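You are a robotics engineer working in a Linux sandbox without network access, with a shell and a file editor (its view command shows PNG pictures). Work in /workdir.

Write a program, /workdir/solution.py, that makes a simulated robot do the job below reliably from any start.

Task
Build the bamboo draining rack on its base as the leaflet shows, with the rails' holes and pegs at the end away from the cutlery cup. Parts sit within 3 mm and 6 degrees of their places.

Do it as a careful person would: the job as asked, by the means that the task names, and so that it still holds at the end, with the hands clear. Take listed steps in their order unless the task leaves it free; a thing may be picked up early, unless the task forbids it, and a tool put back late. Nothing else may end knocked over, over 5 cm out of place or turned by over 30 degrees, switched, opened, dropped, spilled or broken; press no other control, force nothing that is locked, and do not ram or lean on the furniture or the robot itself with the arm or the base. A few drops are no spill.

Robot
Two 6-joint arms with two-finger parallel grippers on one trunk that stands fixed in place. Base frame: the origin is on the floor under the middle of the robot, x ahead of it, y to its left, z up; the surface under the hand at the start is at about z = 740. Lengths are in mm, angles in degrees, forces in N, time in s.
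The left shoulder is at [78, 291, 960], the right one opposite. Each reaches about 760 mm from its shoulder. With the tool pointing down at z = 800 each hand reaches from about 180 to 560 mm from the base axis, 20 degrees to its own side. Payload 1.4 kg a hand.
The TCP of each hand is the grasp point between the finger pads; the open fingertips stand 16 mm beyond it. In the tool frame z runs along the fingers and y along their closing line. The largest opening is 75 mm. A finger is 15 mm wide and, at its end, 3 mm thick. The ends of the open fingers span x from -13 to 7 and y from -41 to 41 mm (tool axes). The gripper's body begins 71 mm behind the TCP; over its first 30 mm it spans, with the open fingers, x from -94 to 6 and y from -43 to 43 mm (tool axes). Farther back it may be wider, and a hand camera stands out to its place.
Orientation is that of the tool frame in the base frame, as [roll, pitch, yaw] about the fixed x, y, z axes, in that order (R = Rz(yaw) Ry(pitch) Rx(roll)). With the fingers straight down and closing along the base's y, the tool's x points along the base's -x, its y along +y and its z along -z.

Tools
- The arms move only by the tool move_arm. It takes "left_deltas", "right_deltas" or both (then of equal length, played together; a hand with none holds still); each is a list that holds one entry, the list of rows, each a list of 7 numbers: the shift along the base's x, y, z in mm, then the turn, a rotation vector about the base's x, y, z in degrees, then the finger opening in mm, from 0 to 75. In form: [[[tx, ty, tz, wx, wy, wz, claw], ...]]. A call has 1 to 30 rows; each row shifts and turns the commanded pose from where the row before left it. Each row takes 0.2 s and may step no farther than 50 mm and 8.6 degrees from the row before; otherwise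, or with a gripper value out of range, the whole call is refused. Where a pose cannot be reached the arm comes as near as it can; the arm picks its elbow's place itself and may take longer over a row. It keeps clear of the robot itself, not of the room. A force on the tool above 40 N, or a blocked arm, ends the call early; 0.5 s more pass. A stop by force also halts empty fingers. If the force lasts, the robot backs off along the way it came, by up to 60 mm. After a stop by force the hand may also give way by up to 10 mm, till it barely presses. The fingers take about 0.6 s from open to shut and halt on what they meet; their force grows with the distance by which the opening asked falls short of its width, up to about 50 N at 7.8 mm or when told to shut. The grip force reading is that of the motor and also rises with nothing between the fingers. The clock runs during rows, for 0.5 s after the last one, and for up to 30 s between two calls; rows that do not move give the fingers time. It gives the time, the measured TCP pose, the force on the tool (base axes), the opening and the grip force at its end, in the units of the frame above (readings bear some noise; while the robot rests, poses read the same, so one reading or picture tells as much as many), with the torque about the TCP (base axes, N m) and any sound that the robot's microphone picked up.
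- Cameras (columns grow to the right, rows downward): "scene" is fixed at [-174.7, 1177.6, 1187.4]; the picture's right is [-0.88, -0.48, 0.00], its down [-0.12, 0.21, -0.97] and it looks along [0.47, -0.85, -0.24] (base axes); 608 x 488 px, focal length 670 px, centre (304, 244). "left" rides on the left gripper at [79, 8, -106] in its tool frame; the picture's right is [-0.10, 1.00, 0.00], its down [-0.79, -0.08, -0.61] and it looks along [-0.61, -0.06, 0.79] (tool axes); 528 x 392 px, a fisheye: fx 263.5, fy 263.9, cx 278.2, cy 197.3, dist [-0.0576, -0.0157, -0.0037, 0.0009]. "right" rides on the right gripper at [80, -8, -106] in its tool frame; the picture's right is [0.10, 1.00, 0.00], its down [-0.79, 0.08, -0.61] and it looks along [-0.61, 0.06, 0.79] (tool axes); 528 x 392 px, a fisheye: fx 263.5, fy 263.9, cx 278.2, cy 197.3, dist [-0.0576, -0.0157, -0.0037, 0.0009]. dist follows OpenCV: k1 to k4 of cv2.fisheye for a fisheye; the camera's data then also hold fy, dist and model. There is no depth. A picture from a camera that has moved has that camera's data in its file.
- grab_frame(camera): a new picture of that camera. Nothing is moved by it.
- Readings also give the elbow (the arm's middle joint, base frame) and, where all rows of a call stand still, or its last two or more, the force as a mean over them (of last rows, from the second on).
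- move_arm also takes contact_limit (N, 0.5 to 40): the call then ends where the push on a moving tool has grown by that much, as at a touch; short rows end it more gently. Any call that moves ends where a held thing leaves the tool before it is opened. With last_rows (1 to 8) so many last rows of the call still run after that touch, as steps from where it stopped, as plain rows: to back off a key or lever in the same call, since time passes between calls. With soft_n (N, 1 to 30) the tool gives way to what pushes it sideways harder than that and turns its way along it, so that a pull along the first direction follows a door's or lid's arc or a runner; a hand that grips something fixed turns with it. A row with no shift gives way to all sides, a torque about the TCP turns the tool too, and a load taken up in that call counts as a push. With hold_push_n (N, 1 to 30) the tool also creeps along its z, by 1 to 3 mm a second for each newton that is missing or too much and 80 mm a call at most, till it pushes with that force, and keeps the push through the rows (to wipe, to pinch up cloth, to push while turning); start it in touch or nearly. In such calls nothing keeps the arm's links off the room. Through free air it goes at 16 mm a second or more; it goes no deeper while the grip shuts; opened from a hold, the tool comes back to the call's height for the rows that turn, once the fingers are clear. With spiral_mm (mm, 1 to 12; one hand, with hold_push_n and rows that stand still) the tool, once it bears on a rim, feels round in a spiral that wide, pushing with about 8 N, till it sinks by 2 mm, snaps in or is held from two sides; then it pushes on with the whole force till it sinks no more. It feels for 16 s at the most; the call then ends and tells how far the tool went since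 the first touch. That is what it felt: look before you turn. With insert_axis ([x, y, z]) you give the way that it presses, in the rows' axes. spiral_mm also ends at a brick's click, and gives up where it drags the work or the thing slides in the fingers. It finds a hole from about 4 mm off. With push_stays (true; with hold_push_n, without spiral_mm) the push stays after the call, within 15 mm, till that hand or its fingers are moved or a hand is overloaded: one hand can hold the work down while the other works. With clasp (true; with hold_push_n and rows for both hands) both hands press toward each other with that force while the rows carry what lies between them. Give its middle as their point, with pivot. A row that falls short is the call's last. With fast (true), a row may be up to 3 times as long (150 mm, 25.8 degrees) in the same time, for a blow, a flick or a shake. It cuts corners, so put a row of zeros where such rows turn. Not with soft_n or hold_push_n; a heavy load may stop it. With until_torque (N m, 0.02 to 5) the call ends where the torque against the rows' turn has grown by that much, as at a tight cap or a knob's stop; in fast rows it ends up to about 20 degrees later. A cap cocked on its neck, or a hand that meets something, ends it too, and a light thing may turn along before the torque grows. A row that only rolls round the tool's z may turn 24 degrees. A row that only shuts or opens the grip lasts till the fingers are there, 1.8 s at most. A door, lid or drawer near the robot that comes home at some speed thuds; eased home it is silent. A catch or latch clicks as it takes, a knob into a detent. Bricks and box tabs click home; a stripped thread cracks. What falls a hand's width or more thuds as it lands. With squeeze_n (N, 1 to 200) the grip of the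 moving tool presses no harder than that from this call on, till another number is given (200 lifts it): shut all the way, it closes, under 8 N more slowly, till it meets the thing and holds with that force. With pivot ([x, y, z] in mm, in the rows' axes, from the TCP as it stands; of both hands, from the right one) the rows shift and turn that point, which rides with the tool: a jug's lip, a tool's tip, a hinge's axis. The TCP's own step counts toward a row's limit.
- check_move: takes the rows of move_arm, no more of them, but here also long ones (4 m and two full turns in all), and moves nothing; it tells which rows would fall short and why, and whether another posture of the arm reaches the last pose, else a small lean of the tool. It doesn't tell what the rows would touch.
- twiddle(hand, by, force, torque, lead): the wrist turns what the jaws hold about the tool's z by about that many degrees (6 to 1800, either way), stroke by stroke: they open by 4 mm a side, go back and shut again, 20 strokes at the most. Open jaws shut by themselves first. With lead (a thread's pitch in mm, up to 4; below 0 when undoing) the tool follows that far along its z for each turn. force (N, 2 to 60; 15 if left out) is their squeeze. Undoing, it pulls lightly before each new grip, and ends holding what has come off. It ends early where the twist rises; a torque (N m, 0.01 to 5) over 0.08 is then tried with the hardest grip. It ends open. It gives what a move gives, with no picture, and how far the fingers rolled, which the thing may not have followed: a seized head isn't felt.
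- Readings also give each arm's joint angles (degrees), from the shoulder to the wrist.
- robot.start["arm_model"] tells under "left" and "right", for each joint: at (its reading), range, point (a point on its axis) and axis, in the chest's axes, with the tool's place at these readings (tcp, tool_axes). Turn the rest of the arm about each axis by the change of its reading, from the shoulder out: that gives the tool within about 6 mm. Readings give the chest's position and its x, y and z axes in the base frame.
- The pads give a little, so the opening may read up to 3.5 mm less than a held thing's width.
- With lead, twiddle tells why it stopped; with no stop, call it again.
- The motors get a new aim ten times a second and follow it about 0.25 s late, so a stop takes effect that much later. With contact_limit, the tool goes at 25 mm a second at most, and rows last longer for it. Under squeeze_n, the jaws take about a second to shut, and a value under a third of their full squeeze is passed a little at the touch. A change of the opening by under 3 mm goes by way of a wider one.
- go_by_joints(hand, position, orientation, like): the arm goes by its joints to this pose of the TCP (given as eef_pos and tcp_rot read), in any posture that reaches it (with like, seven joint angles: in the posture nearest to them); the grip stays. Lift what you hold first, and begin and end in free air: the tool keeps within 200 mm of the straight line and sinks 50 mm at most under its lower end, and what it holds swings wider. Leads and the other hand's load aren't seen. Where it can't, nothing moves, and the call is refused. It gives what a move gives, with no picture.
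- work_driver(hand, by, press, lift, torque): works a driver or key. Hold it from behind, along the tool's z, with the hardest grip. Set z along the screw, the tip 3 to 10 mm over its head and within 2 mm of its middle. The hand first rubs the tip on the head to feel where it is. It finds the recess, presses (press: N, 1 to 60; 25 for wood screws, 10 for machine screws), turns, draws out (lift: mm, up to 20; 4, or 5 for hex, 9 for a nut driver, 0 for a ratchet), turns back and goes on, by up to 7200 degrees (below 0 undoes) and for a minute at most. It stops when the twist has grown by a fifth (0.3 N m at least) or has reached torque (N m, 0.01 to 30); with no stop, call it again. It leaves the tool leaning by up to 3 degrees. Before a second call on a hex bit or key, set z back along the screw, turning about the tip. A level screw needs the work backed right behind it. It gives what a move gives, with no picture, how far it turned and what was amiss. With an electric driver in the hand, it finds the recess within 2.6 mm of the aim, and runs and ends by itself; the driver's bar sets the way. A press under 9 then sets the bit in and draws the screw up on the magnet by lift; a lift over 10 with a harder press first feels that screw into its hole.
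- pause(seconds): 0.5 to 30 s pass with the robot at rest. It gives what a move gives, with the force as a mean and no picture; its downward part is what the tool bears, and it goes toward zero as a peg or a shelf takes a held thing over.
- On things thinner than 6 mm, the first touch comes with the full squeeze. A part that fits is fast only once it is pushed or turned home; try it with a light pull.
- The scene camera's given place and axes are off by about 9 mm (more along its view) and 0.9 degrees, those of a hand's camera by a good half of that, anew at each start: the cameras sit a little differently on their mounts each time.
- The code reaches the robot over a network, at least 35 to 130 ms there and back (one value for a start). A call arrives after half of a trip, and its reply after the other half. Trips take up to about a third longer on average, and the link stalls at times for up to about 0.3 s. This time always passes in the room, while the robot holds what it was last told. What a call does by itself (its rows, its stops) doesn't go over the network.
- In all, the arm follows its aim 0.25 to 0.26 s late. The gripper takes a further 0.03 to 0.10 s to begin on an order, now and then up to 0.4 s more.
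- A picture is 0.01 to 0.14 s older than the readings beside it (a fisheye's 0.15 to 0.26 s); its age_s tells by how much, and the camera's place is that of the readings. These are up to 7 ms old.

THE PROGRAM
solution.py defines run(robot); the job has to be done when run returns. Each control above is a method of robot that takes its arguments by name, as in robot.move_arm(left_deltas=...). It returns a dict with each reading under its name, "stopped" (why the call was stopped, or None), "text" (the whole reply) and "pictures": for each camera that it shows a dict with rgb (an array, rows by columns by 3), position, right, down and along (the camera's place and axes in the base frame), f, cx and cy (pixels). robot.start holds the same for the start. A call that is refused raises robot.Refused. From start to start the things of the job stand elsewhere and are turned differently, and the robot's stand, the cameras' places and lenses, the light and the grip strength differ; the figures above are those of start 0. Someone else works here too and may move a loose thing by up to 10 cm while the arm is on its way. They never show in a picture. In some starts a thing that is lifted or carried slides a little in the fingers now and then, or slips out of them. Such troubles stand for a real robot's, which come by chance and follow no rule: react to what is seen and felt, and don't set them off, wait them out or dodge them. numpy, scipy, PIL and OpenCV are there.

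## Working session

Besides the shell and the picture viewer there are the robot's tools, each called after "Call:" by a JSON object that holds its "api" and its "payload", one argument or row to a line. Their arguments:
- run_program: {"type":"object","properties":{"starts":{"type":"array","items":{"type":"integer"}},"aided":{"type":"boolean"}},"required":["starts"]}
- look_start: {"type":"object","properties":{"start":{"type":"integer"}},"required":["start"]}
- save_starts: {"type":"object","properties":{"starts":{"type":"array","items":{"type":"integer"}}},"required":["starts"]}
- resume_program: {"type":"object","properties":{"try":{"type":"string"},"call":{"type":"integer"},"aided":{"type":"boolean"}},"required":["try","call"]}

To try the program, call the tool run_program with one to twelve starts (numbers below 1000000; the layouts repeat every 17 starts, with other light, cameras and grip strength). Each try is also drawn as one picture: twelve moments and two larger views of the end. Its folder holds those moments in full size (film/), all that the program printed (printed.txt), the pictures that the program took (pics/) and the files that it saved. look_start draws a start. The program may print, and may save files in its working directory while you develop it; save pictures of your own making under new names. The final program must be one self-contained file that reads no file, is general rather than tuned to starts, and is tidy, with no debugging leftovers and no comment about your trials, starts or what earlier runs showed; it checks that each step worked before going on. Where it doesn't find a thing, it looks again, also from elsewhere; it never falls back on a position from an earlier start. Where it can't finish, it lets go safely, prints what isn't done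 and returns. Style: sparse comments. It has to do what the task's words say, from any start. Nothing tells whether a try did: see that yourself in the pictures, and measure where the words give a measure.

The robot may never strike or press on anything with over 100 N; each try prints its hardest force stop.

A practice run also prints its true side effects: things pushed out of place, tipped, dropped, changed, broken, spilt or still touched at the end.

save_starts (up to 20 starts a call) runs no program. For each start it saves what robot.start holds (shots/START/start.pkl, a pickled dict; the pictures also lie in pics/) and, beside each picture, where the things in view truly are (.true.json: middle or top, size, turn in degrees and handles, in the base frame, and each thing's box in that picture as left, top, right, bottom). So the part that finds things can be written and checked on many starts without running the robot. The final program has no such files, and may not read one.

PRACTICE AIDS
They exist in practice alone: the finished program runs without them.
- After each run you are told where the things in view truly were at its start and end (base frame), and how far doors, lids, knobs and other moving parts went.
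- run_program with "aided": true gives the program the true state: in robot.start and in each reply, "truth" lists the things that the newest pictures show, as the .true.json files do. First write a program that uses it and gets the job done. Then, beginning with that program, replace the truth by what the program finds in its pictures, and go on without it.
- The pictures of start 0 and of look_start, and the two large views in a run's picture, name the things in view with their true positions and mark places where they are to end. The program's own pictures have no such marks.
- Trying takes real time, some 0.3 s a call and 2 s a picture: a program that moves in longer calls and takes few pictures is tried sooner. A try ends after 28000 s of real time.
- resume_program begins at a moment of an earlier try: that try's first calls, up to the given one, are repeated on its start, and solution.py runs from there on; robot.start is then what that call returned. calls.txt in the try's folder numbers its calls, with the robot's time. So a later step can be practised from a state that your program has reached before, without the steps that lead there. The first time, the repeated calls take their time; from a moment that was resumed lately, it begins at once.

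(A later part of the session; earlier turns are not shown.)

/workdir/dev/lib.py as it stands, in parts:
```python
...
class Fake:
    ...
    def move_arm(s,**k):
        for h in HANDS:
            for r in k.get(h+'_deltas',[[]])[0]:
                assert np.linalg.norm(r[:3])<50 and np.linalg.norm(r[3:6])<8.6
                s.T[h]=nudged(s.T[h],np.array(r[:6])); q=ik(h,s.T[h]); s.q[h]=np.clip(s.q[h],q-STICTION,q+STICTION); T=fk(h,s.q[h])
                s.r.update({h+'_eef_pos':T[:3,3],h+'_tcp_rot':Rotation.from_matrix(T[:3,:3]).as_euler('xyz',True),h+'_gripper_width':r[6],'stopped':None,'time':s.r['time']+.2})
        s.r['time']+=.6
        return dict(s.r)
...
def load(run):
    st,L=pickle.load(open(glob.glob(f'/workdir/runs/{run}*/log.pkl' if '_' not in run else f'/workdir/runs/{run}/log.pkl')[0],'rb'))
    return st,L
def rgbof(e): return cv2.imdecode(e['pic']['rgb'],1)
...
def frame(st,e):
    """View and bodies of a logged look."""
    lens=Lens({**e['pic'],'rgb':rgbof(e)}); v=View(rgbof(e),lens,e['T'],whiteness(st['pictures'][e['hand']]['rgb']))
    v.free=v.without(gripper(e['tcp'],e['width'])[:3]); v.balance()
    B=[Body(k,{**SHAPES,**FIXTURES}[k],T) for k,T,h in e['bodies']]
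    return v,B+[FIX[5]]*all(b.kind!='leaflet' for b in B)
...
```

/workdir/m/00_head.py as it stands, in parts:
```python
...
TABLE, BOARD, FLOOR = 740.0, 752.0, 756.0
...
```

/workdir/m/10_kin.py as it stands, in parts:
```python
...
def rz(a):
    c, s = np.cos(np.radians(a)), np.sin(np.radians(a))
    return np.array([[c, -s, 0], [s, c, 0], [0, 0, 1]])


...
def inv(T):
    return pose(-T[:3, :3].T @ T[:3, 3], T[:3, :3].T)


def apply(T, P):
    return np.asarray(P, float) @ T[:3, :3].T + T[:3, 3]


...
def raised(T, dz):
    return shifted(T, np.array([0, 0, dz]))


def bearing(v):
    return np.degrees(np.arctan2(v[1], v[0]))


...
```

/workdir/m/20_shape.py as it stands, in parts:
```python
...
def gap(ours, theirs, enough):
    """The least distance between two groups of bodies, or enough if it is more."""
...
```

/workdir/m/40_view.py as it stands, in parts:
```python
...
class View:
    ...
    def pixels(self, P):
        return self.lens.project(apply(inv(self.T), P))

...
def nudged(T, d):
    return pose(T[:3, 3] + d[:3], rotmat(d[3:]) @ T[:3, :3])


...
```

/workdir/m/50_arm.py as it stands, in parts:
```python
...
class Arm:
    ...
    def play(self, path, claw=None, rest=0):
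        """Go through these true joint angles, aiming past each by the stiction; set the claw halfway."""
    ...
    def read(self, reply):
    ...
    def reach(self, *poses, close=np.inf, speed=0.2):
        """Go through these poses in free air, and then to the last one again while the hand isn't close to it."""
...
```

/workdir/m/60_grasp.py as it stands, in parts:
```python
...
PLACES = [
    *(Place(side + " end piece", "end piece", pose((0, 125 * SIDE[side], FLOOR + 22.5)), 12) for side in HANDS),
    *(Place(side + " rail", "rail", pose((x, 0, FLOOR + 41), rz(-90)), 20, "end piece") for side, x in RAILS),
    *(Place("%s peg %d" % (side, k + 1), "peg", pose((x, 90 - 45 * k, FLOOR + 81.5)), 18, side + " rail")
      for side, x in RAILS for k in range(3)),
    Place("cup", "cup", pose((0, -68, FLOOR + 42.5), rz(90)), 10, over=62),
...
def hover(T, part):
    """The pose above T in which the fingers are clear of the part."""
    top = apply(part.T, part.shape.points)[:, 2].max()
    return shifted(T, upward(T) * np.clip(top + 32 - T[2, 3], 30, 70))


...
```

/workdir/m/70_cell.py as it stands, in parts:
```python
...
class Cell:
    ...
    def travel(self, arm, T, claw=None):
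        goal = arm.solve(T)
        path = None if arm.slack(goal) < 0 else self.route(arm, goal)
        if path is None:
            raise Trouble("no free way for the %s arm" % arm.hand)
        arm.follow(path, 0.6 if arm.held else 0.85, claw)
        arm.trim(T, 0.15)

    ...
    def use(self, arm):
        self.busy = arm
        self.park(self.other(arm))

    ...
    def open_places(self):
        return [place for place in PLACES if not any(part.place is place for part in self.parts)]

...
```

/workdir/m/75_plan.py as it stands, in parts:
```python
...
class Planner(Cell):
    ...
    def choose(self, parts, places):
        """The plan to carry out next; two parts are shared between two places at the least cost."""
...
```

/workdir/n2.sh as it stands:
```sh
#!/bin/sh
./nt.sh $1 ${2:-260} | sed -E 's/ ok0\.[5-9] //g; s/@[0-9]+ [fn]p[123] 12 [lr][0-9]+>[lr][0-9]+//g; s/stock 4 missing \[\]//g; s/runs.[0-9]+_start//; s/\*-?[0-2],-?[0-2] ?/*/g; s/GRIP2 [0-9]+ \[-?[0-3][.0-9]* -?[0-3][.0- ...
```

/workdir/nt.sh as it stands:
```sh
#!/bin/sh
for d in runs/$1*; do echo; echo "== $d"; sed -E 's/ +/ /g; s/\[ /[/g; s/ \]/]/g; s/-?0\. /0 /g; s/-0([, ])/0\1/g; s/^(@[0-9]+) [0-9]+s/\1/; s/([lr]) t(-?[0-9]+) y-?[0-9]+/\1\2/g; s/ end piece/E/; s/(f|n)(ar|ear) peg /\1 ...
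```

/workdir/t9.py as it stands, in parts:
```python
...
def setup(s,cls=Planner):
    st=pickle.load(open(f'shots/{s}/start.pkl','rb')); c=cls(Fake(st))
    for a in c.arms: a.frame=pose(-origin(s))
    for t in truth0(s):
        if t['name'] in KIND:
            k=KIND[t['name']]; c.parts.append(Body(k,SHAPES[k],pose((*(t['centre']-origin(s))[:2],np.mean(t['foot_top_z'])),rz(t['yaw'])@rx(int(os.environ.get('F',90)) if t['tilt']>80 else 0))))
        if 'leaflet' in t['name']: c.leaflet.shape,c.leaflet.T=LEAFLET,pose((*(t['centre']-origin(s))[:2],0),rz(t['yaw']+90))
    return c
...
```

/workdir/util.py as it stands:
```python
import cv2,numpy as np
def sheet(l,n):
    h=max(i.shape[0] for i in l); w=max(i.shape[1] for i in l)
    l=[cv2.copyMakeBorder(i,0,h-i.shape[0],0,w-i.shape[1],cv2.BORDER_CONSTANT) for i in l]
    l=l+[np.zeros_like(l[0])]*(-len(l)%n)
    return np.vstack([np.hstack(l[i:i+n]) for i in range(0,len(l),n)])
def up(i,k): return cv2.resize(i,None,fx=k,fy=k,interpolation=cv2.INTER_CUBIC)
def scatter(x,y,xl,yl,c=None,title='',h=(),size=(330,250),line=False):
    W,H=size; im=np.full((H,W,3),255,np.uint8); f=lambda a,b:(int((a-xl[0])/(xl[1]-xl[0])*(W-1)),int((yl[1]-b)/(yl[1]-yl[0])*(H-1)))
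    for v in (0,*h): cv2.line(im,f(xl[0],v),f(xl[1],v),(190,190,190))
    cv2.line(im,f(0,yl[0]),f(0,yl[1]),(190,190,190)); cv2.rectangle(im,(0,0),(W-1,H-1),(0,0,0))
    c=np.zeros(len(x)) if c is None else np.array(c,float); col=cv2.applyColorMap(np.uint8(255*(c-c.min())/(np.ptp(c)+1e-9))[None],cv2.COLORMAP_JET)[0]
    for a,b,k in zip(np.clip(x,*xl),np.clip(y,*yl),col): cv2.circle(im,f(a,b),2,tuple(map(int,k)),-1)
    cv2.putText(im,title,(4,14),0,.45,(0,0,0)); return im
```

Call:
{"api": "run_program", "payload": {
  "starts": [119,121,123,125,127,130,132,135,137,139,143,146],
  "aided": true
}}

```text
start 119: the program ran to its end; ended at 578 s after 294 calls; force stops 0; side effects: none; picture: runs/021_start119/film.png
truly, at the start (base frame, mm): bamboo end piece middle [388.0, -109.0, 774.0], turned 1.0 degrees; drilled bamboo rail middle [454.0, 325.0, 768.0], turned 0.0 degrees; brown peg middle [519.0, -90.0, 794.0], turned 90.0 degrees; brown peg middle [574.0, -90.0, 794.0], turned 90.0 degrees; brown peg middle [519.0, -140.0, 794.0], turned 90.0 degrees; bamboo end piece middle [617.0, -212.0, 762.0], turned 93.0 degrees; drilled bamboo rail middle [492.0, 408.0, 768.0], turned -15.0 degrees; brown peg middle [574.0, -140.0, 794.0], turned 90.0 degrees; brown peg middle [519.0, -190.0, 794.0], turned 90.0 degrees; brown peg middle [574.0, -190.0, 794.0], turned 90.0 degrees; cutlery cup middle [364.0, -210.0, 794.0], turned -90.0 degrees; cup divider middle [439.0, -210.0, 804.0], turned -90.0 degrees; rack base middle [474.0, 115.0, 760.0], turned -90.0 degrees; white parts board middle [454.0, 115.0, 755.0], turned -90.0 degrees; rack leaflet middle [724.0, 92.0, 873.0], turned -91.0 degrees
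truly, at the end (base frame, mm): bamboo end piece middle [475.0, 240.0, 778.0], turned 0.0 degrees; drilled bamboo rail middle [517.0, 115.0, 797.0], turned -90.0 degrees; brown peg middle [517.0, 205.0, 837.0], turned 124.0 degrees; brown peg middle [433.0, 205.0, 837.0], turned 79.0 degrees; brown peg middle [517.0, 160.0, 837.0], turned 101.0 degrees; bamboo end piece middle [476.0, -10.0, 778.0], turned -180.0 degrees; drilled bamboo rail middle [433.0, 115.0, 797.0], turned -90.0 degrees; brown peg middle [517.0, 115.0, 837.0], turned 88.0 degrees; brown peg middle [433.0, 160.0, 837.0], turned 93.0 degrees; brown peg middle [433.0, 115.0, 837.0], turned 91.0 degrees; cutlery cup middle [476.0, 47.0, 798.0], turned -90.0 degrees; cup divider middle [476.0, 46.0, 812.0], turned 0.0 degrees; rack base middle [475.0, 115.0, 760.0], turned -90.0 degrees; white parts board middle [454.0, 115.0, 755.0], turned -90.0 degrees
the cup isn't where it was
cpu 76 s, sim 578 s, calls 294

start 121: the program ran to its end; ended at 546 s after 291 calls; force stops 0; side effects: none; picture: runs/021_start121/film.png
truly, at the start (base frame, mm): bamboo end piece middle [371.0, -395.0, 762.0], turned -12.0 degrees; drilled bamboo rail middle [454.0, 225.0, 768.0], turned 0.0 degrees; brown peg middle [519.0, -190.0, 794.0], turned 90.0 degrees; brown peg middle [574.0, -190.0, 794.0], turned 90.0 degrees; brown peg middle [519.0, -240.0, 794.0], turned 90.0 degrees; bamboo end piece middle [277.0, -239.0, 762.0], turned -96.0 degrees; drilled bamboo rail middle [454.0, 300.0, 768.0], turned 0.0 degrees; brown peg middle [574.0, -240.0, 794.0], turned 90.0 degrees; brown peg middle [519.0, -290.0, 794.0], turned 90.0 degrees; brown peg middle [574.0, -290.0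, 794.0], turned 90.0 degrees; cutlery cup middle [364.0, -310.0, 794.0], turned -90.0 degrees; cup divider middle [439.0, -310.0, 804.0], turned -90.0 degrees; rack base middle [474.0, 15.0, 760.0], turned -90.0 degrees; white parts board middle [454.0, 15.0, 755.0], turned -90.0 degrees
truly, at the end (base frame, mm): bamboo end piece middle [475.0, -109.0, 778.0], turned 0.0 degrees; drilled bamboo rail middle [433.0, 15.0, 797.0], turned -90.0 degrees; brown peg middle [517.0, 61.0, 837.0], turned 121.0 degrees; brown peg middle [517.0, 106.0, 837.0], turned 120.0 degrees; brown peg middle [434.0, 105.0, 837.0], turned 120.0 degrees; bamboo end piece middle [475.0, 141.0, 778.0], turned 0.0 degrees; drilled bamboo rail middle [517.0, 16.0, 797.0], turned -90.0 degrees; brown peg middle [433.0, 15.0, 837.0], turned 150.0 degrees; brown peg middle [517.0, 16.0, 837.0], turned 120.0 degrees; brown peg middle [433.0, 60.0, 837.0], turned 150.0 degrees; cutlery cup middle [475.0, -53.0, 798.0], turned 90.0 degrees; cup divider middle [475.0, -53.0, 812.0], turned 0.0 degrees
cpu 59 s, sim 546 s, calls 291

start 123: the program ran to its end; ended at 567 s after 297 calls; force stops 0; side effects: none; picture: runs/021_start123/film.png
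truly, at the start (base frame, mm): bamboo end piece middle [339.0, -35.0, 774.0], turned 180.0 degrees; drilled bamboo rail middle [404.0, 375.0, 768.0], turned 0.0 degrees; brown peg middle [469.0, -40.0, 794.0], turned 90.0 degrees; brown peg middle [524.0, -40.0, 794.0], turned 90.0 degrees; brown peg middle [469.0, -90.0, 794.0], turned 90.0 degrees; bamboo end piece middle [268.0, 233.0, 774.0], turned -82.0 degrees; drilled bamboo rail middle [455.0, 456.0, 768.0], turned 168.0 degrees; brown peg middle [524.0, -90.0, 794.0], turned 90.0 degrees; brown peg middle [469.0, -140.0, 794.0], turned 90.0 degrees; brown peg middle [524.0, -140.0, 794.0], turned 90.0 degrees; cutlery cup middle [314.0, -160.0, 794.0], turned -90.0 degrees; cup divider middle [389.0, -160.0, 804.0], turned -90.0 degrees; rack base middle [424.0, 165.0, 760.0], turned -90.0 degrees; white parts board middle [404.0, 165.0, 755.0], turned -90.0 degrees; rack leaflet middle [704.0, 130.0, 873.0], turned -84.0 degrees
truly, at the end (base frame, mm): bamboo end piece middle [426.0, 290.0, 778.0], turned 180.0 degrees; drilled bamboo rail middle [384.0, 165.0, 797.0], turned -90.0 degrees; brown peg middle [468.0, 255.0, 837.0], turned 134.0 degrees; brown peg middle [468.0, 209.0, 837.0], turned 120.0 degrees; brown peg middle [468.0, 165.0, 837.0], turned 135.0 degrees; bamboo end piece middle [425.0, 40.0, 778.0], turned 0.0 degrees; drilled bamboo rail middle [468.0, 165.0, 797.0], turned -90.0 degrees; brown peg middle [384.0, 255.0, 837.0], turned 123.0 degrees; brown peg middle [384.0, 210.0, 837.0], turned 135.0 degrees; brown peg middle [384.0, 165.0, 837.0], turned 120.0 degrees; cutlery cup middle [425.0, 97.0, 798.0], turned -90.0 degrees; cup divider middle [426.0, 96.0, 812.0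], turned 0.0 degrees; rack base middle [425.0, 165.0, 760.0], turned -90.0 degrees; white parts board middle [404.0, 165.0, 755.0], turned -90.0 degrees
cpu 57 s, sim 567 s, calls 297

start 125: the program ran to its end; ended at 550 s after 272 calls; force stops 0; side effects: none; picture: runs/021_start125/film.png
truly, at the start (base frame, mm): bamboo end piece middle [301.0, -178.0, 774.0], turned 99.0 degrees; drilled bamboo rail middle [404.0, 175.0, 768.0], turned 0.0 degrees; brown peg middle [469.0, -240.0, 794.0], turned 90.0 degrees; brown peg middle [524.0, -240.0, 794.0], turned 90.0 degrees; brown peg middle [469.0, -290.0, 794.0], turned 90.0 degrees; bamboo end piece middle [432.0, -281.0, 774.0], turned -86.0 degrees; drilled bamboo rail middle [418.0, 270.0, 768.0], turned -176.0 degrees; brown peg middle [524.0, -290.0, 794.0], turned 90.0 degrees; brown peg middle [469.0, -340.0, 794.0], turned 90.0 degrees; brown peg middle [524.0, -340.0, 794.0], turned 90.0 degrees; cutlery cup middle [314.0, -360.0, 794.0], turned -90.0 degrees; cup divider middle [389.0, -360.0, 804.0], turned -90.0 degrees; rack base middle [424.0, -35.0, 760.0], turned -90.0 degrees; white parts board middle [404.0, -35.0, 755.0], turned -90.0 degrees
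truly, at the end (base frame, mm): bamboo end piece middle [424.0, -159.0, 778.0], turned 0.0 degrees; drilled bamboo rail middle [382.0, -35.0, 797.0], turned -90.0 degrees; brown peg middle [382.0, -35.0, 837.0], turned 90.0 degrees; brown peg middle [382.0, 56.0, 837.0], turned 120.0 degrees; brown peg middle [466.0, 11.0, 837.0], turned 105.0 degrees; bamboo end piece middle [424.0, 91.0, 778.0], turned 0.0 degrees; drilled bamboo rail middle [466.0, -34.0, 797.0], turned -90.0 degrees; brown peg middle [467.0, 56.0, 837.0], turned 135.0 degrees; brown peg middle [382.0, 10.0, 837.0], turned 105.0 degrees; brown peg middle [467.0, -34.0, 837.0], turned 105.0 degrees; cutlery cup middle [424.0, -103.0, 798.0], turned 90.0 degrees; cup divider middle [423.0, -103.0, 812.0], turned 0.0 degrees; red napkin middle [612.0, 480.0, 755.0], its own corners [[661.0, 518.0, 741.0], [715.0, 466.0, 741.0], [564.0, 381.0, 746.0], [530.0, 582.0, 741.0]], 35% lying open; white parts board middle [404.0, -35.0, 755.0], turned -90.0 degrees; rack base middle [424.0, -35.0, 760.0], turned -90.0 degrees
cpu 72 s, sim 550 s, calls 272

start 127: the program ran to its end; ended at 590 s after 307 calls; force stops 0; side effects: none; picture: runs/021_start127/film.png
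truly, at the start (base frame, mm): bamboo end piece middle [639.0, -299.0, 770.0], turned 154.0 degrees; drilled bamboo rail middle [454.0, 275.0, 768.0], turned 0.0 degrees; brown peg middle [519.0, -140.0, 794.0], turned 90.0 degrees; brown peg middle [574.0, -140.0, 794.0], turned 90.0 degrees; brown peg middle [519.0, -190.0, 794.0], turned 90.0 degrees; bamboo end piece middle [331.0, -103.0, 774.0], turned 86.0 degrees; drilled bamboo rail middle [454.0, 350.0, 768.0], turned 0.0 degrees; brown peg middle [574.0, -190.0, 794.0], turned 90.0 degrees; brown peg middle [519.0, -240.0, 794.0], turned 90.0 degrees; brown peg middle [574.0, -240.0, 794.0], turned 90.0 degrees; cutlery cup middle [326.0, -268.0, 794.0], turned 129.0 degrees; cup divider middle [439.0, -260.0, 804.0], turned -90.0 degrees; rack base middle [474.0, 65.0, 760.0], turned -90.0 degrees; white parts board middle [454.0, 65.0, 755.0], turned -90.0 degrees
truly, at the end (base frame, mm): bamboo end piece middle [475.0, 191.0, 778.0], turned 180.0 degrees; drilled bamboo rail middle [518.0, 66.0, 797.0], turned -90.0 degrees; brown peg middle [518.0, 156.0, 837.0], turned 91.0 degrees; brown peg middle [518.0, 111.0, 837.0], turned 120.0 degrees; brown peg middle [434.0, 156.0, 837.0], turned 135.0 degrees; bamboo end piece middle [475.0, -59.0, 778.0], turned 0.0 degrees; drilled bamboo rail middle [434.0, 65.0, 797.0], turned -90.0 degrees; brown peg middle [517.0, 66.0, 837.0], turned 135.0 degrees; brown peg middle [434.0, 111.0, 837.0], turned 135.0 degrees; brown peg middle [433.0, 65.0, 837.0], turned 150.0 degrees; cutlery cup middle [475.0, -2.0, 798.0], turned 90.0 degrees; cup divider middle [475.0, -2.0, 812.0], turned -180.0 degrees; rack base middle [475.0, 65.0, 760.0], turned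 -90.0 degrees
cpu 62 s, sim 590 s, calls 307

start 130: the program ran to its end; ended at 544 s after 277 calls; force stops 0; side effects: none; picture: runs/021_start130/film.png
truly, at the start (base frame, mm): bamboo end piece middle [238.0, -12.0, 762.0], turned 92.0 degrees; drilled bamboo rail middle [404.0, 275.0, 768.0], turned 0.0 degrees; brown peg middle [469.0, -140.0, 794.0], turned 90.0 degrees; brown peg middle [524.0, -140.0, 794.0], turned 90.0 degrees; brown peg middle [469.0, -190.0, 794.0], turned 90.0 degrees; bamboo end piece middle [370.0, -355.0, 762.0], turned 177.0 degrees; drilled bamboo rail middle [383.0, 447.0, 767.0], turned 55.0 degrees; brown peg middle [524.0, -190.0, 794.0], turned 90.0 degrees; brown peg middle [469.0, -240.0, 794.0], turned 90.0 degrees; brown peg middle [524.0, -240.0, 794.0], turned 90.0 degrees; cutlery cup middle [314.0, -260.0, 794.0], turned -90.0 degrees; cup divider middle [389.0, -260.0, 804.0], turned -90.0 degrees; rack base middle [424.0, 65.0, 760.0], turned -90.0 degrees; white parts board middle [404.0, 65.0, 755.0], turned -90.0 degrees; rack leaflet middle [689.0, 1.0, 873.0], turned -89.0 degrees
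truly, at the end (base frame, mm): bamboo end piece middle [425.0, 190.0, 778.0], turned 180.0 degrees; drilled bamboo rail middle [467.0, 65.0, 797.0], turned -90.0 degrees; brown peg middle [467.0, 155.0, 837.0], turned 121.0 degrees; brown peg middle [468.0, 65.0, 837.0], turned 135.0 degrees; brown peg middle [467.0, 110.0, 837.0], turned 104.0 degrees; bamboo end piece middle [425.0, -60.0, 778.0], turned 180.0 degrees; drilled bamboo rail middle [383.0, 65.0, 797.0], turned -90.0 degrees; brown peg middle [383.0, 110.0, 837.0], turned 135.0 degrees; brown peg middle [383.0, 155.0, 837.0], turned 135.0 degrees; brown peg middle [383.0, 65.0, 837.0], turned 165.0 degrees; cutlery cup middle [425.0, -3.0, 798.0], turned -90.0 degrees; cup divider middle [425.0, -4.0, 812.0], turned -180.0 degrees; rack base middle [425.0, 65.0, 760.0], turned -90.0 degrees; red napkin middle [612.0, 580.0, 755.0], its own corners [[661.0, 618.0, 741.0], [715.0, 566.0, 741.0], [564.0, 481.0, 746.0], [530.0, 682.0, 741.0]], 35% lying open; white parts board middle [404.0, 65.0, 755.0], turned -90.0 degrees
cpu 62 s, sim 544 s, calls 277

start 132: the program ran to its end; ended at 546 s after 283 calls; force stops 0; side effects: none; picture: runs/021_start132/film.png
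truly, at the start (base frame, mm): bamboo end piece middle [278.0, -131.0, 774.0], turned 71.0 degrees; drilled bamboo rail middle [413.0, 233.0, 768.0], turned 163.0 degrees; brown peg middle [469.0, -190.0, 794.0], turned 90.0 degrees; brown peg middle [524.0, -190.0, 794.0], turned 90.0 degrees; brown peg middle [469.0, -240.0, 794.0], turned 90.0 degrees; bamboo end piece middle [621.0, -297.0, 762.0], turned -71.0 degrees; drilled bamboo rail middle [412.0, 359.0, 768.0], turned -6.0 degrees; brown peg middle [524.0, -240.0, 794.0], turned 90.0 degrees; brown peg middle [469.0, -290.0, 794.0], turned 90.0 degrees; brown peg middle [524.0, -290.0, 794.0], turned 90.0 degrees; cutlery cup middle [314.0, -310.0, 794.0], turned -90.0 degrees; cup divider middle [389.0, -310.0, 804.0], turned -90.0 degrees; rack base middle [424.0, 15.0, 760.0], turned -90.0 degrees; white parts board middle [404.0, 15.0, 755.0], turned -90.0 degrees
truly, at the end (base frame, mm): bamboo end piece middle [424.0, -109.0, 778.0], turned 0.0 degrees; drilled bamboo rail middle [466.0, 16.0, 797.0], turned -90.0 degrees; brown peg middle [467.0, 16.0, 837.0], turned 120.0 degrees; brown peg middle [467.0, 106.0, 837.0], turned 120.0 degrees; brown peg middle [382.0, 106.0, 837.0], turned 120.0 degrees; bamboo end piece middle [424.0, 141.0, 778.0], turned 0.0 degrees; drilled bamboo rail middle [382.0, 16.0, 797.0], turned -90.0 degrees; brown peg middle [382.0, 61.0, 837.0], turned 150.0 degrees; brown peg middle [467.0, 61.0, 837.0], turned 135.0 degrees; brown peg middle [382.0, 16.0, 837.0], turned 105.0 degrees; cutlery cup middle [424.0, -53.0, 798.0], turned 90.0 degrees; cup divider middle [424.0, -53.0, 812.0], turned 0.0 degrees; red napkin middle [612.0, 530.0, 755.0], its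 own corners [[661.0, 569.0, 741.0], [715.0, 516.0, 741.0], [564.0, 431.0, 746.0], [530.0, 632.0, 741.0]], 35% lying open
cpu 68 s, sim 546 s, calls 283

start 135: the program ran to its end; ended at 643 s after 333 calls; force stops 0; side effects: none; picture: runs/021_start135/film.png
truly, at the start (base frame, mm): bamboo end piece middle [389.0, -185.0, 774.0], turned -180.0 degrees; drilled bamboo rail middle [454.0, 225.0, 768.0], turned 0.0 degrees; brown peg middle [519.0, -190.0, 794.0], turned 90.0 degrees; brown peg middle [574.0, -190.0, 794.0], turned 90.0 degrees; brown peg middle [519.0, -240.0, 794.0], turned 90.0 degrees; bamboo end piece middle [290.0, -174.0, 762.0], turned -87.0 degrees; drilled bamboo rail middle [421.0, 294.0, 768.0], turned 14.0 degrees; brown peg middle [574.0, -240.0, 794.0], turned 90.0 degrees; brown peg middle [519.0, -290.0, 794.0], turned 90.0 degrees; brown peg middle [574.0, -290.0, 794.0], turned 90.0 degrees; cutlery cup middle [364.0, -310.0, 794.0], turned -90.0 degrees; cup divider middle [439.0, -310.0, 804.0], turned -90.0 degrees; rack base middle [474.0, 15.0, 760.0], turned -90.0 degrees; white parts board middle [454.0, 15.0, 755.0], turned -90.0 degrees
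truly, at the end (base frame, mm): bamboo end piece middle [475.0, -109.0, 778.0], turned 180.0 degrees; drilled bamboo rail middle [517.0, 16.0, 797.0], turned -90.0 degrees; brown peg middle [517.0, 106.0, 837.0], turned 121.0 degrees; brown peg middle [518.0, 61.0, 837.0], turned 105.0 degrees; brown peg middle [434.0, 61.0, 837.0], turned 135.0 degrees; bamboo end piece middle [475.0, 141.0, 778.0], turned 0.0 degrees; drilled bamboo rail middle [434.0, 16.0, 797.0], turned -90.0 degrees; brown peg middle [433.0, 106.0, 837.0], turned 134.0 degrees; brown peg middle [518.0, 16.0, 837.0], turned 120.0 degrees; brown peg middle [433.0, 15.0, 837.0], turned 105.0 degrees; cutlery cup middle [475.0, -53.0, 798.0], turned -90.0 degrees; cup divider middle [476.0, -53.0, 812.0], turned 0.0 degrees
the rail isn't where it was
cpu 74 s, sim 643 s, calls 333

start 137: the program ran to its end; ended at 554 s after 286 calls; force stops 0; side effects: none; picture: runs/021_start137/film.png
truly, at the start (base frame, mm): bamboo end piece middle [284.0, 39.0, 774.0], turned 66.0 degrees; drilled bamboo rail middle [404.0, 225.0, 768.0], turned 0.0 degrees; brown peg middle [469.0, -190.0, 794.0], turned 90.0 degrees; brown peg middle [524.0, -190.0, 794.0], turned 90.0 degrees; brown peg middle [469.0, -240.0, 794.0], turned 90.0 degrees; bamboo end piece middle [517.0, -385.0, 770.0], turned -35.0 degrees; drilled bamboo rail middle [435.0, 360.0, 768.0], turned -3.0 degrees; brown peg middle [524.0, -240.0, 794.0], turned 90.0 degrees; brown peg middle [469.0, -290.0, 794.0], turned 90.0 degrees; brown peg middle [524.0, -290.0, 794.0], turned 90.0 degrees; cutlery cup middle [314.0, -310.0, 794.0], turned -90.0 degrees; cup divider middle [389.0, -310.0, 804.0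], turned -90.0 degrees; rack base middle [424.0, 15.0, 760.0], turned -90.0 degrees; white parts board middle [404.0, 15.0, 755.0], turned -90.0 degrees; rack leaflet middle [692.0, 100.0, 873.0], turned -94.0 degrees
truly, at the end (base frame, mm): bamboo end piece middle [425.0, 141.0, 778.0], turned -180.0 degrees; drilled bamboo rail middle [383.0, 15.0, 797.0], turned -90.0 degrees; brown peg middle [467.0, 16.0, 837.0], turned 105.0 degrees; brown peg middle [467.0, 106.0, 837.0], turned 120.0 degrees; brown peg middle [383.0, 105.0, 837.0], turned 120.0 degrees; bamboo end piece middle [425.0, -109.0, 778.0], turned 0.0 degrees; drilled bamboo rail middle [467.0, 16.0, 797.0], turned -90.0 degrees; brown peg middle [382.0, 15.0, 837.0], turned 90.0 degrees; brown peg middle [467.0, 60.0, 837.0], turned 150.0 degrees; brown peg middle [382.0, 60.0, 837.0], turned 150.0 degrees; cutlery cup middle [424.0, -52.0, 798.0], turned 90.0 degrees; cup divider middle [424.0, -52.0, 812.0], turned 0.0 degrees; red napkin middle [612.0, 530.0, 755.0], its own corners [[661.0, 569.0, 741.0], [715.0, 516.0, 741.0], [564.0, 431.0, 746.0], [530.0, 632.0, 741.0]], 35% lying open
cpu 58 s, sim 554 s, calls 286

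start 139: the program ran to its end; ended at 579 s after 287 calls; force stops 0; side effects: none; picture: runs/021_start139/film.png
truly, at the start (base frame, mm): bamboo end piece middle [297.0, -116.0, 774.0], turned -74.0 degrees; drilled bamboo rail middle [404.0, 275.0, 768.0], turned 0.0 degrees; brown peg middle [469.0, -140.0, 794.0], turned 90.0 degrees; brown peg middle [524.0, -140.0, 794.0], turned 90.0 degrees; brown peg middle [469.0, -190.0, 794.0], turned 90.0 degrees; bamboo end piece middle [497.0, -346.0, 746.0], turned -163.0 degrees; drilled bamboo rail middle [366.0, 348.0, 768.0], turned 171.0 degrees; brown peg middle [524.0, -190.0, 794.0], turned 90.0 degrees; brown peg middle [469.0, -240.0, 794.0], turned 90.0 degrees; brown peg middle [524.0, -240.0, 794.0], turned 90.0 degrees; cutlery cup middle [314.0, -260.0, 794.0], turned -90.0 degrees; cup divider middle [389.0, -260.0, 804.0], turned -90.0 degrees; rack base middle [424.0, 65.0, 760.0], turned -90.0 degrees; white parts board middle [404.0, 65.0, 755.0], turned -90.0 degrees
truly, at the end (base frame, mm): bamboo end piece middle [425.0, -60.0, 778.0], turned -180.0 degrees; drilled bamboo rail middle [383.0, 65.0, 797.0], turned -90.0 degrees; brown peg middle [467.0, 155.0, 837.0], turned 120.0 degrees; brown peg middle [467.0, 65.0, 837.0], turned 135.0 degrees; brown peg middle [467.0, 110.0, 837.0], turned 105.0 degrees; bamboo end piece middle [425.0, 190.0, 778.0], turned 180.0 degrees; drilled bamboo rail middle [467.0, 65.0, 797.0], turned -90.0 degrees; brown peg middle [383.0, 110.0, 837.0], turned 150.0 degrees; brown peg middle [383.0, 155.0, 837.0], turned 135.0 degrees; brown peg middle [383.0, 64.0, 837.0], turned 150.0 degrees; cutlery cup middle [424.0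, -3.0, 798.0], turned -90.0 degrees; cup divider middle [424.0, -3.0, 812.0], turned -180.0 degrees; rack base middle [424.0, 65.0, 760.0], turned -90.0 degrees; red napkin middle [612.0, 580.0, 755.0], its own corners [[661.0, 618.0, 741.0], [715.0, 566.0, 741.0], [564.0, 481.0, 746.0], [530.0, 682.0, 741.0]], 35% lying open; white parts board middle [404.0, 65.0, 755.0], turned -90.0 degrees
cpu 70 s, sim 579 s, calls 287

start 143: the program ran to its end; ended at 562 s after 286 calls; force stops 0; side effects: none; picture: runs/021_start143/film.png
truly, at the start (base frame, mm): bamboo end piece middle [539.0, -307.0, 746.0], turned 95.0 degrees; drilled bamboo rail middle [354.0, 275.0, 768.0], turned 0.0 degrees; brown peg middle [419.0, -140.0, 794.0], turned 90.0 degrees; brown peg middle [474.0, -140.0, 794.0], turned 90.0 degrees; brown peg middle [419.0, -190.0, 794.0], turned 90.0 degrees; bamboo end piece middle [274.0, -150.0, 774.0], turned 13.0 degrees; drilled bamboo rail middle [321.0, 427.0, 768.0], turned 56.0 degrees; brown peg middle [474.0, -190.0, 794.0], turned 90.0 degrees; brown peg middle [419.0, -240.0, 794.0], turned 90.0 degrees; brown peg middle [474.0, -240.0, 794.0], turned 90.0 degrees; cutlery cup middle [244.0, -267.0, 794.0], turned -169.0 degrees; cup divider middle [339.0, -260.0, 804.0], turned -90.0 degrees; rack base middle [374.0, 65.0, 760.0], turned -90.0 degrees; white parts board middle [354.0, 65.0, 755.0], turned -90.0 degrees; rack leaflet middle [637.0, 33.0, 873.0], turned -91.0 degrees
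truly, at the end (base frame, mm): bamboo end piece middle [375.0, 190.0, 778.0], turned 0.0 degrees; drilled bamboo rail middle [417.0, 65.0, 797.0], turned -90.0 degrees; brown peg middle [417.0, 155.0, 837.0], turned 120.0 degrees; brown peg middle [417.0, 110.0, 837.0], turned 121.0 degrees; brown peg middle [417.0, 65.0, 837.0], turned 133.0 degrees; bamboo end piece middle [375.0, -59.0, 778.0], turned 0.0 degrees; drilled bamboo rail middle [333.0, 66.0, 797.0], turned -90.0 degrees; brown peg middle [334.0, 111.0, 837.0], turned 150.0 degrees; brown peg middle [333.0, 156.0, 837.0], turned 135.0 degrees; brown peg middle [333.0, 65.0, 837.0], turned 165.0 degrees; cutlery cup middle [374.0, -2.0, 798.0], turned 90.0 degrees; cup divider middle [373.0, -2.0, 812.0], turned -180.0 degrees; red napkin middle [562.0, 580.0, 755.0], its own corners [[611.0, 619.0, 741.0], [665.0, 566.0, 741.0], [514.0, 481.0, 746.0], [480.0, 682.0, 741.0]], 35% lying open; rack base middle [374.0, 65.0, 760.0], turned -90.0 degrees; white parts board middle [354.0, 65.0, 755.0], turned -90.0 degrees
cpu 69 s, sim 562 s, calls 286

start 146: the program ran to its end; ended at 571 s after 293 calls; force stops 0; side effects: none; picture: runs/021_start146/film.png
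truly, at the start (base frame, mm): bamboo end piece middle [511.0, -308.0, 746.0], turned 26.0 degrees; drilled bamboo rail middle [404.0, 325.0, 768.0], turned 0.0 degrees; brown peg middle [469.0, -90.0, 794.0], turned 90.0 degrees; brown peg middle [524.0, -90.0, 794.0], turned 90.0 degrees; brown peg middle [469.0, -140.0, 794.0], turned 90.0 degrees; bamboo end piece middle [294.0, -81.0, 774.0], turned 23.0 degrees; drilled bamboo rail middle [425.0, 491.0, 768.0], turned -75.0 degrees; brown peg middle [524.0, -140.0, 794.0], turned 90.0 degrees; brown peg middle [469.0, -190.0, 794.0], turned 90.0 degrees; brown peg middle [524.0, -190.0, 794.0], turned 90.0 degrees; cutlery cup middle [314.0, -210.0, 794.0], turned -90.0 degrees; cup divider middle [389.0, -210.0, 804.0], turned -90.0 degrees; rack base middle [424.0, 115.0, 760.0], turned -90.0 degrees; white parts board middle [404.0, 115.0, 755.0], turned -90.0 degrees; rack leaflet middle [708.0, 97.0, 873.0], turned -81.0 degrees
truly, at the end (base frame, mm): bamboo end piece middle [425.0, 240.0, 778.0], turned 0.0 degrees; drilled bamboo rail middle [467.0, 115.0, 797.0], turned -90.0 degrees; brown peg middle [468.0, 205.0, 837.0], turned 120.0 degrees; brown peg middle [467.0, 115.0, 837.0], turned 120.0 degrees; brown peg middle [468.0, 160.0, 837.0], turned 120.0 degrees; bamboo end piece middle [425.0, -10.0, 778.0], turned 0.0 degrees; drilled bamboo rail middle [383.0, 116.0, 797.0], turned -90.0 degrees; brown peg middle [384.0, 206.0, 837.0], turned 90.0 degrees; brown peg middle [384.0, 161.0, 837.0], turned 135.0 degrees; brown peg middle [384.0, 116.0, 837.0], turned 105.0 degrees; cutlery cup middle [425.0, 48.0, 798.0], turned -90.0 degrees; cup divider middle [426.0, 48.0, 812.0],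 turned -180.0 degrees; rack base middle [425.0, 115.0, 760.0], turned -90.0 degrees; white parts board middle [404.0, 115.0, 755.0], turned -90.0 degrees
cpu 63 s, sim 571 s, calls 293
```

```bash
cd /workdir && ./n2.sh 021 200 | sed -E 's/@[0-9]+ //g; s/ [0-9.]+ [lr]-?[0-9]+>[lr]-?[0-9]+ / /g; s/s8\[\] |s2\[\] OPEN: \[\]//g' | tr '\n' ' ' | sed 's/==/\n/g' | cut -c1-330
```

```text
 
 119 leftE *rightE *nR *fR * * * **** * * *3,-1 *cup  TROUBLE 235 the cup isn't where it was cup **divider *ok0.4   
 121 rightE **leftE *nR *fR * ** *** *3,1 ** * *** *cup *divider *  
 123 leftE *rightE **nR *fR * * *****3,-1 **** * * * **cup GRIP2 261 [2.1 5.2 -1.2] *divider *5,-4 *  
 125 rightE *leftE **nR *fR * * * ** * * ***cup *divider *  
 127 rightE **leftE ****nR *fR * * ***** *3,1 *3,2 * * **** **cup *divider *2,3 *  
 130 rightE **leftE **nR *fR * * ** ** ** * **cup *divider *  
 132 rightE *leftE **nR *fR * *** ** * ** * *cup **divider *  
 135 rightE *leftE *nR  TROUBLE 64 the rail isn't where it was nR *fR ** * *4,2 **** *3,0 ******** **** **** * *cup *divider *  
 137 rightE *leftE **nR *fR *0,3 * **0,3 * * * ** *cup ***divider *  
 139 rightE *leftE 17.2 r0>r20>l-1>l0 *nR *fR * ** * * * * **cup *divider *  
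 143 rightE *leftE 45 r0>r18>l-15>l0 GRIP1 65 [-0.9 -0.7 -0.8] *-3,0 *nR *fR * ** * * * ** ** *cup *divider *  
 146 rightE *leftE 17.2 r10>r50>l-14>l0 GRIP2 69 [2.3 4.9 -1.4] *fR *nR * * * * * **** ****cup *divider *  
```

View /workdir/runs/021_start119/film.png

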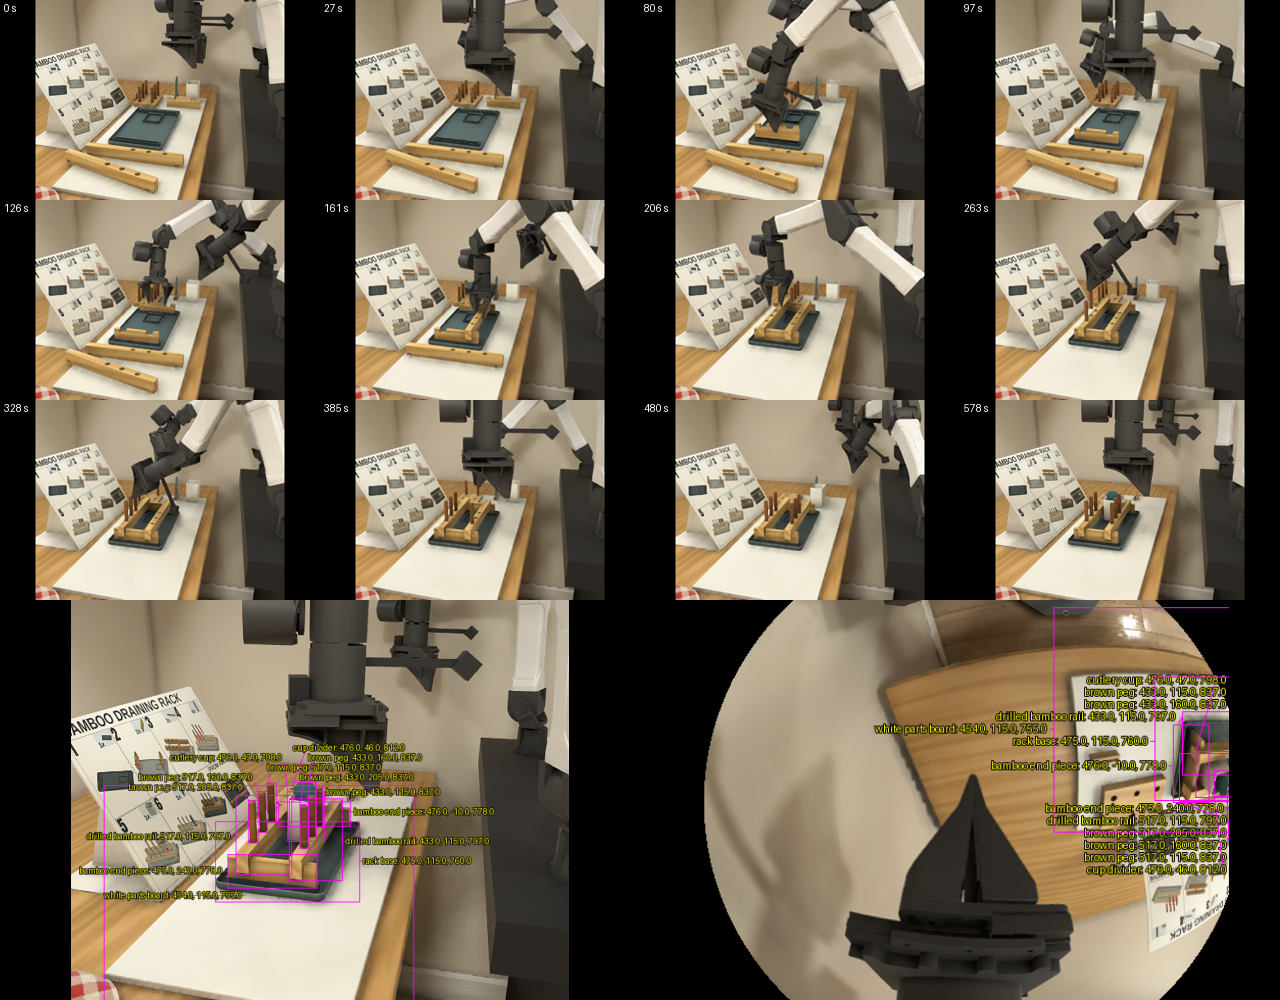

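```bash
cd /workdir && cat > t34.py <<'E'
exec(open('dev/lib.py').read())
ims=[]
for run in ('021_start119','021_start123','021_start137','021_start146'):
    st,L=load(run); best=[]
    a,b=np.meshgrid(np.linspace(210,-210,700),np.linspace(1,0,495)); P=np.stack([-96+134*b+6,a,TABLE+265*b],-1)
    for n,k,e in L[26:]:
        if 'T' not in e or not e['fit']: continue
        T=e['bodies'][5][1]; Q=apply(T,P[::40,::40]); X=apply(inv(e['T']),Q); d=np.linalg.norm(X,axis=-1)
        best.append((((X[...,2]/d>.5)&~((X[...,1]/d>-.1)&(np.abs(X[...,0]/d)<.2+X[...,1]/d))).mean()**3/d.mean(),e))
    e=max(best,key=lambda b:b[0])[1]; v,B=frame(st,e)
    ims.append(cv2.remap(rgbof(e)[...,::-1].copy(),v.pixels(apply(B[5].T,P)).astype(np.float32),None,cv2.INTER_CUBIC))
cv2.imwrite('v/a.png',sheet(ims,2))
E
python t34.py
```

```text
(no output)
```

View /workdir/v/a.png

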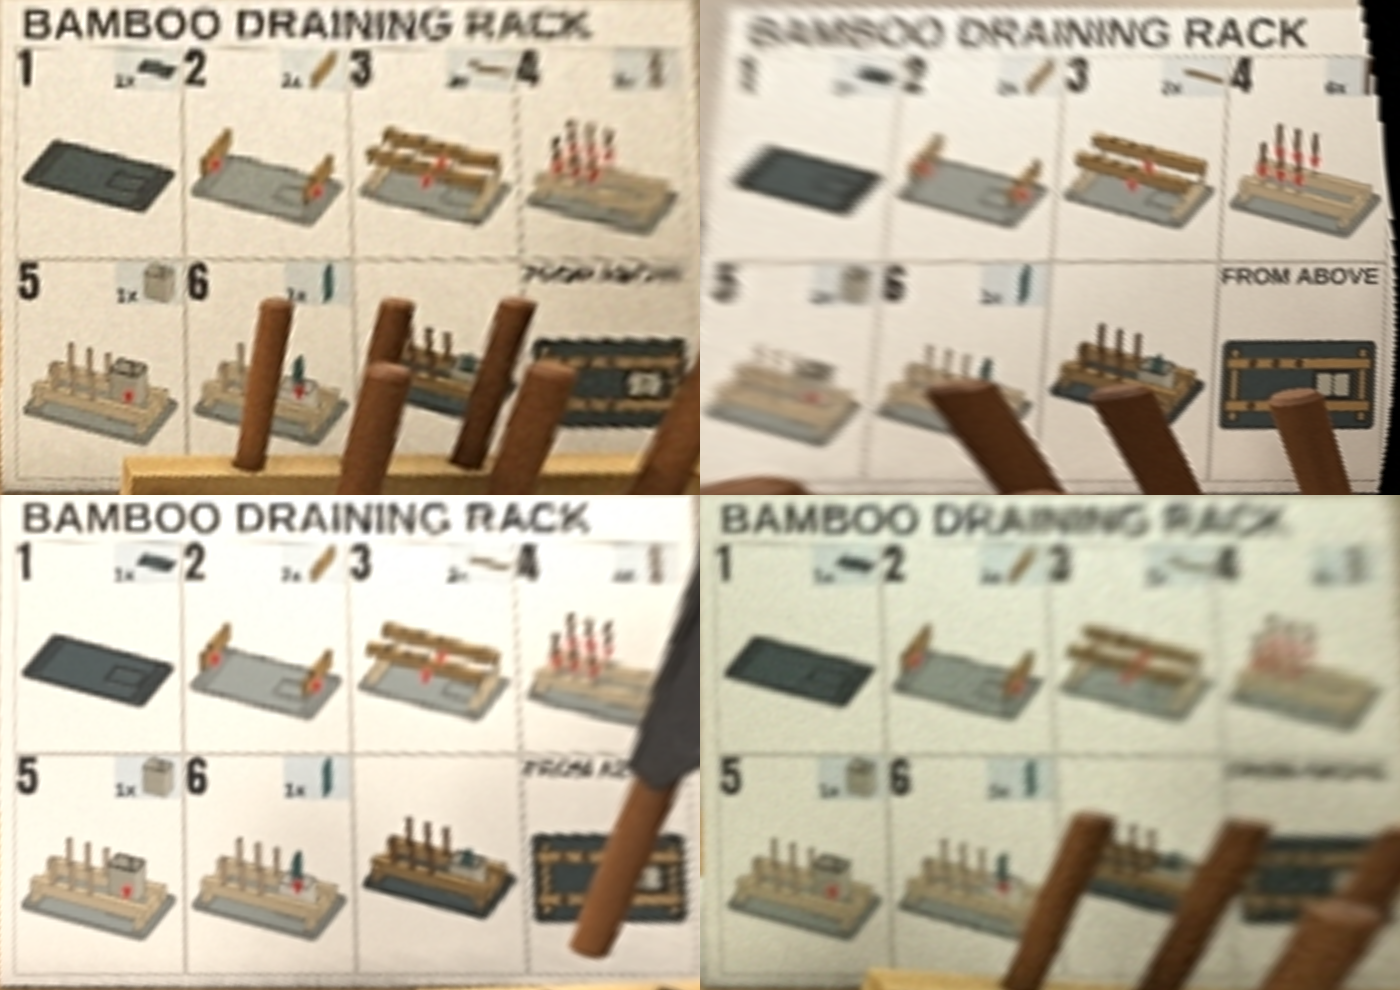

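```bash
cd /workdir && cat t9.py
```

```text
exec(open('dev/lib.py').read())
def setup(s,cls=Planner):
    st=pickle.load(open(f'shots/{s}/start.pkl','rb')); c=cls(Fake(st))
    for a in c.arms: a.frame=pose(-origin(s))
    for t in truth0(s):
        if t['name'] in KIND:
            k=KIND[t['name']]; c.parts.append(Body(k,SHAPES[k],pose((*(t['centre']-origin(s))[:2],np.mean(t['foot_top_z'])),rz(t['yaw'])@rx(int(os.environ.get('F',90)) if t['tilt']>80 else 0))))
        if 'leaflet' in t['name']: c.leaflet.shape,c.leaflet.T=LEAFLET,pose((*(t['centre']-origin(s))[:2],0),rz(t['yaw']+90))
    return c
def desc(h):
    T=h.T@h.grasp.T; return '%s t%d y%d c%.0f'%(h.arm.hand[0],np.degrees(np.arctan2(-T[2,0],-T[2,2])),np.degrees(np.arctan2(-T[0,1],T[1,1])),h.cost)
if __name__=='__main__':
  Planner.seat=lambda s,p:p.T
  for s in map(int,sys.argv[1:]):
    c=setup(s); print('==',s,end=' '); t=time.time()
    for pl in PLACES[:int(os.environ.get('N',12))]:
        parts=[p for p in c.parts if p.kind==pl.kind and not p.place]
        _,pl,hs=c.choose(parts,[q for q in PLACES if q.kind==pl.kind and not any(p.place is q for p in c.parts)][:1 if pl.kind=='peg' else 2])
        if hs is None: print('NONE',pl.name); continue
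        p=hs[0].part; h=hs[-1]; a=h.arm; c.use(a); p.T=raised(h.T,pl.depth+20); c.parts.remove(p); c.travel(a,p.T@h.grasp.T,h.grasp.width); c.parts.append(p); a.held,a.grip,a.grasp=p,inv(h.grasp.T),h.grasp
        w=c.post_watch(a); d=p.T[:3,3]-w[-1].camera()[:3,3]; a.held=None
        p.T,p.place=pl.T,pl; print(' '+p.kind[0]+'%d'%hs[0].grasp.width,'>'.join(map(desc,hs)) if os.environ.get('V') else ''.join(h.arm.hand[0] for h in hs)+'%d'%sum(h.cost for h in hs),'w%.1f'%abs(unit(d)@a.tcp()[:3,1]) if len(w)>1 else 'NOW',end=';')
    print(' t',round(time.time()-t))
```

```bash
cd /workdir && cat > t35.py <<'E'
__name__='x'
exec(open('t9.py').read())
Planner.seat=lambda s,p:p.T
rng=np.random.default_rng(int(sys.argv[1])); t0=time.time(); n=0; G=None
_g=grasps; CG={}
def grasps(k):
    if k not in CG: CG[k]=_g(k)
    return CG[k]
while time.time()-t0<500:
    s=int(rng.integers(17)); c=setup(s); kind=rng.choice(['end piece']*3+['rail','cup'])
    for pl in PLACES:
        if pl.kind==kind: break
        p=next(p for p in c.parts if p.kind==pl.kind and not p.place); p.T,p.place=pl.T,pl
    P=[p for p in c.parts if p.kind==kind]; p=P[rng.integers(len(P))]; T0=p.T
    for _ in range(200):
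        d=rz(rng.uniform(0,360))[:,0]*rng.uniform(20,100); p.T=nudged(T0,np.r_[d,0,0,rng.normal()*10]); ok=False
        h=np.abs(p.T[:3,:3])@p.shape.half; x,y=p.T[:2,3]
        on=-165<x<125 and abs(y)<365; p.T[2,3]=(BOARD if on else TABLE)+h[2]
        if x>-195 and gap([p],[b for b in c.fixtures+c.parts if b is not p and b.kind not in('table','board')],5)>=5 and gap([p],[c.fixtures[1]],0)>-1: ok=True; break
    if not ok: continue
    n+=1; at=(p.T[:3,3].round(),int(bearing(p.T[:3,0])),'up' if p.T[2,2]>.9 else 'flat')
    for _ in P:
        parts=[q for q in P if not q.place]; t1=time.time()
        _,pl,hs=c.choose(parts,[q for q in c.open_places() if q.kind==kind])
        if time.time()-t1>25: print('slow',s,round(time.time()-t1))
        if hs is None: print('NONE',s,kind,at,pl.name,flush=True); break
        try:
            q=hs[0].part; h=hs[0]; a=h.arm; c.use(a); q.T=h.T; c.travel(a,hover(q.T@h.grasp.T,q),h.grasp.opening)
            a.reach(raised(q.T@h.grasp.T,35)); a.play([],h.grasp.width,1); a.held,a.grip,a.grasp=q,inv(h.grasp.T),h.grasp
            c.travel(a,raised(hs[1].T,pl.rise*(len(hs)==2))@h.grasp.T); a.held=None
        except Trouble as e: print('TROUBLE',s,kind,at,e,flush=True); break
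        q.T,q.place=pl.T,pl
print('n',n)
E
sed -i "s/'stopped':None,'time'/'stopped':None,'text':'','time'/" dev/lib.py; (python t35.py 1 > o1.txt 2>&1 & python t35.py 2 > o2.txt 2>&1; wait); cat o1.txt o2.txt | tail -40
```

```text
NONE 9 end piece (array([ 240., -358.,  746.]), 86, 'flat') right end piece
NONE 16 rail (array([-73., 238., 768.]), 0, 'up') far rail
NONE 9 end piece (array([ 224., -369.,  746.]), 87, 'flat') right end piece
n 181
n 173
```

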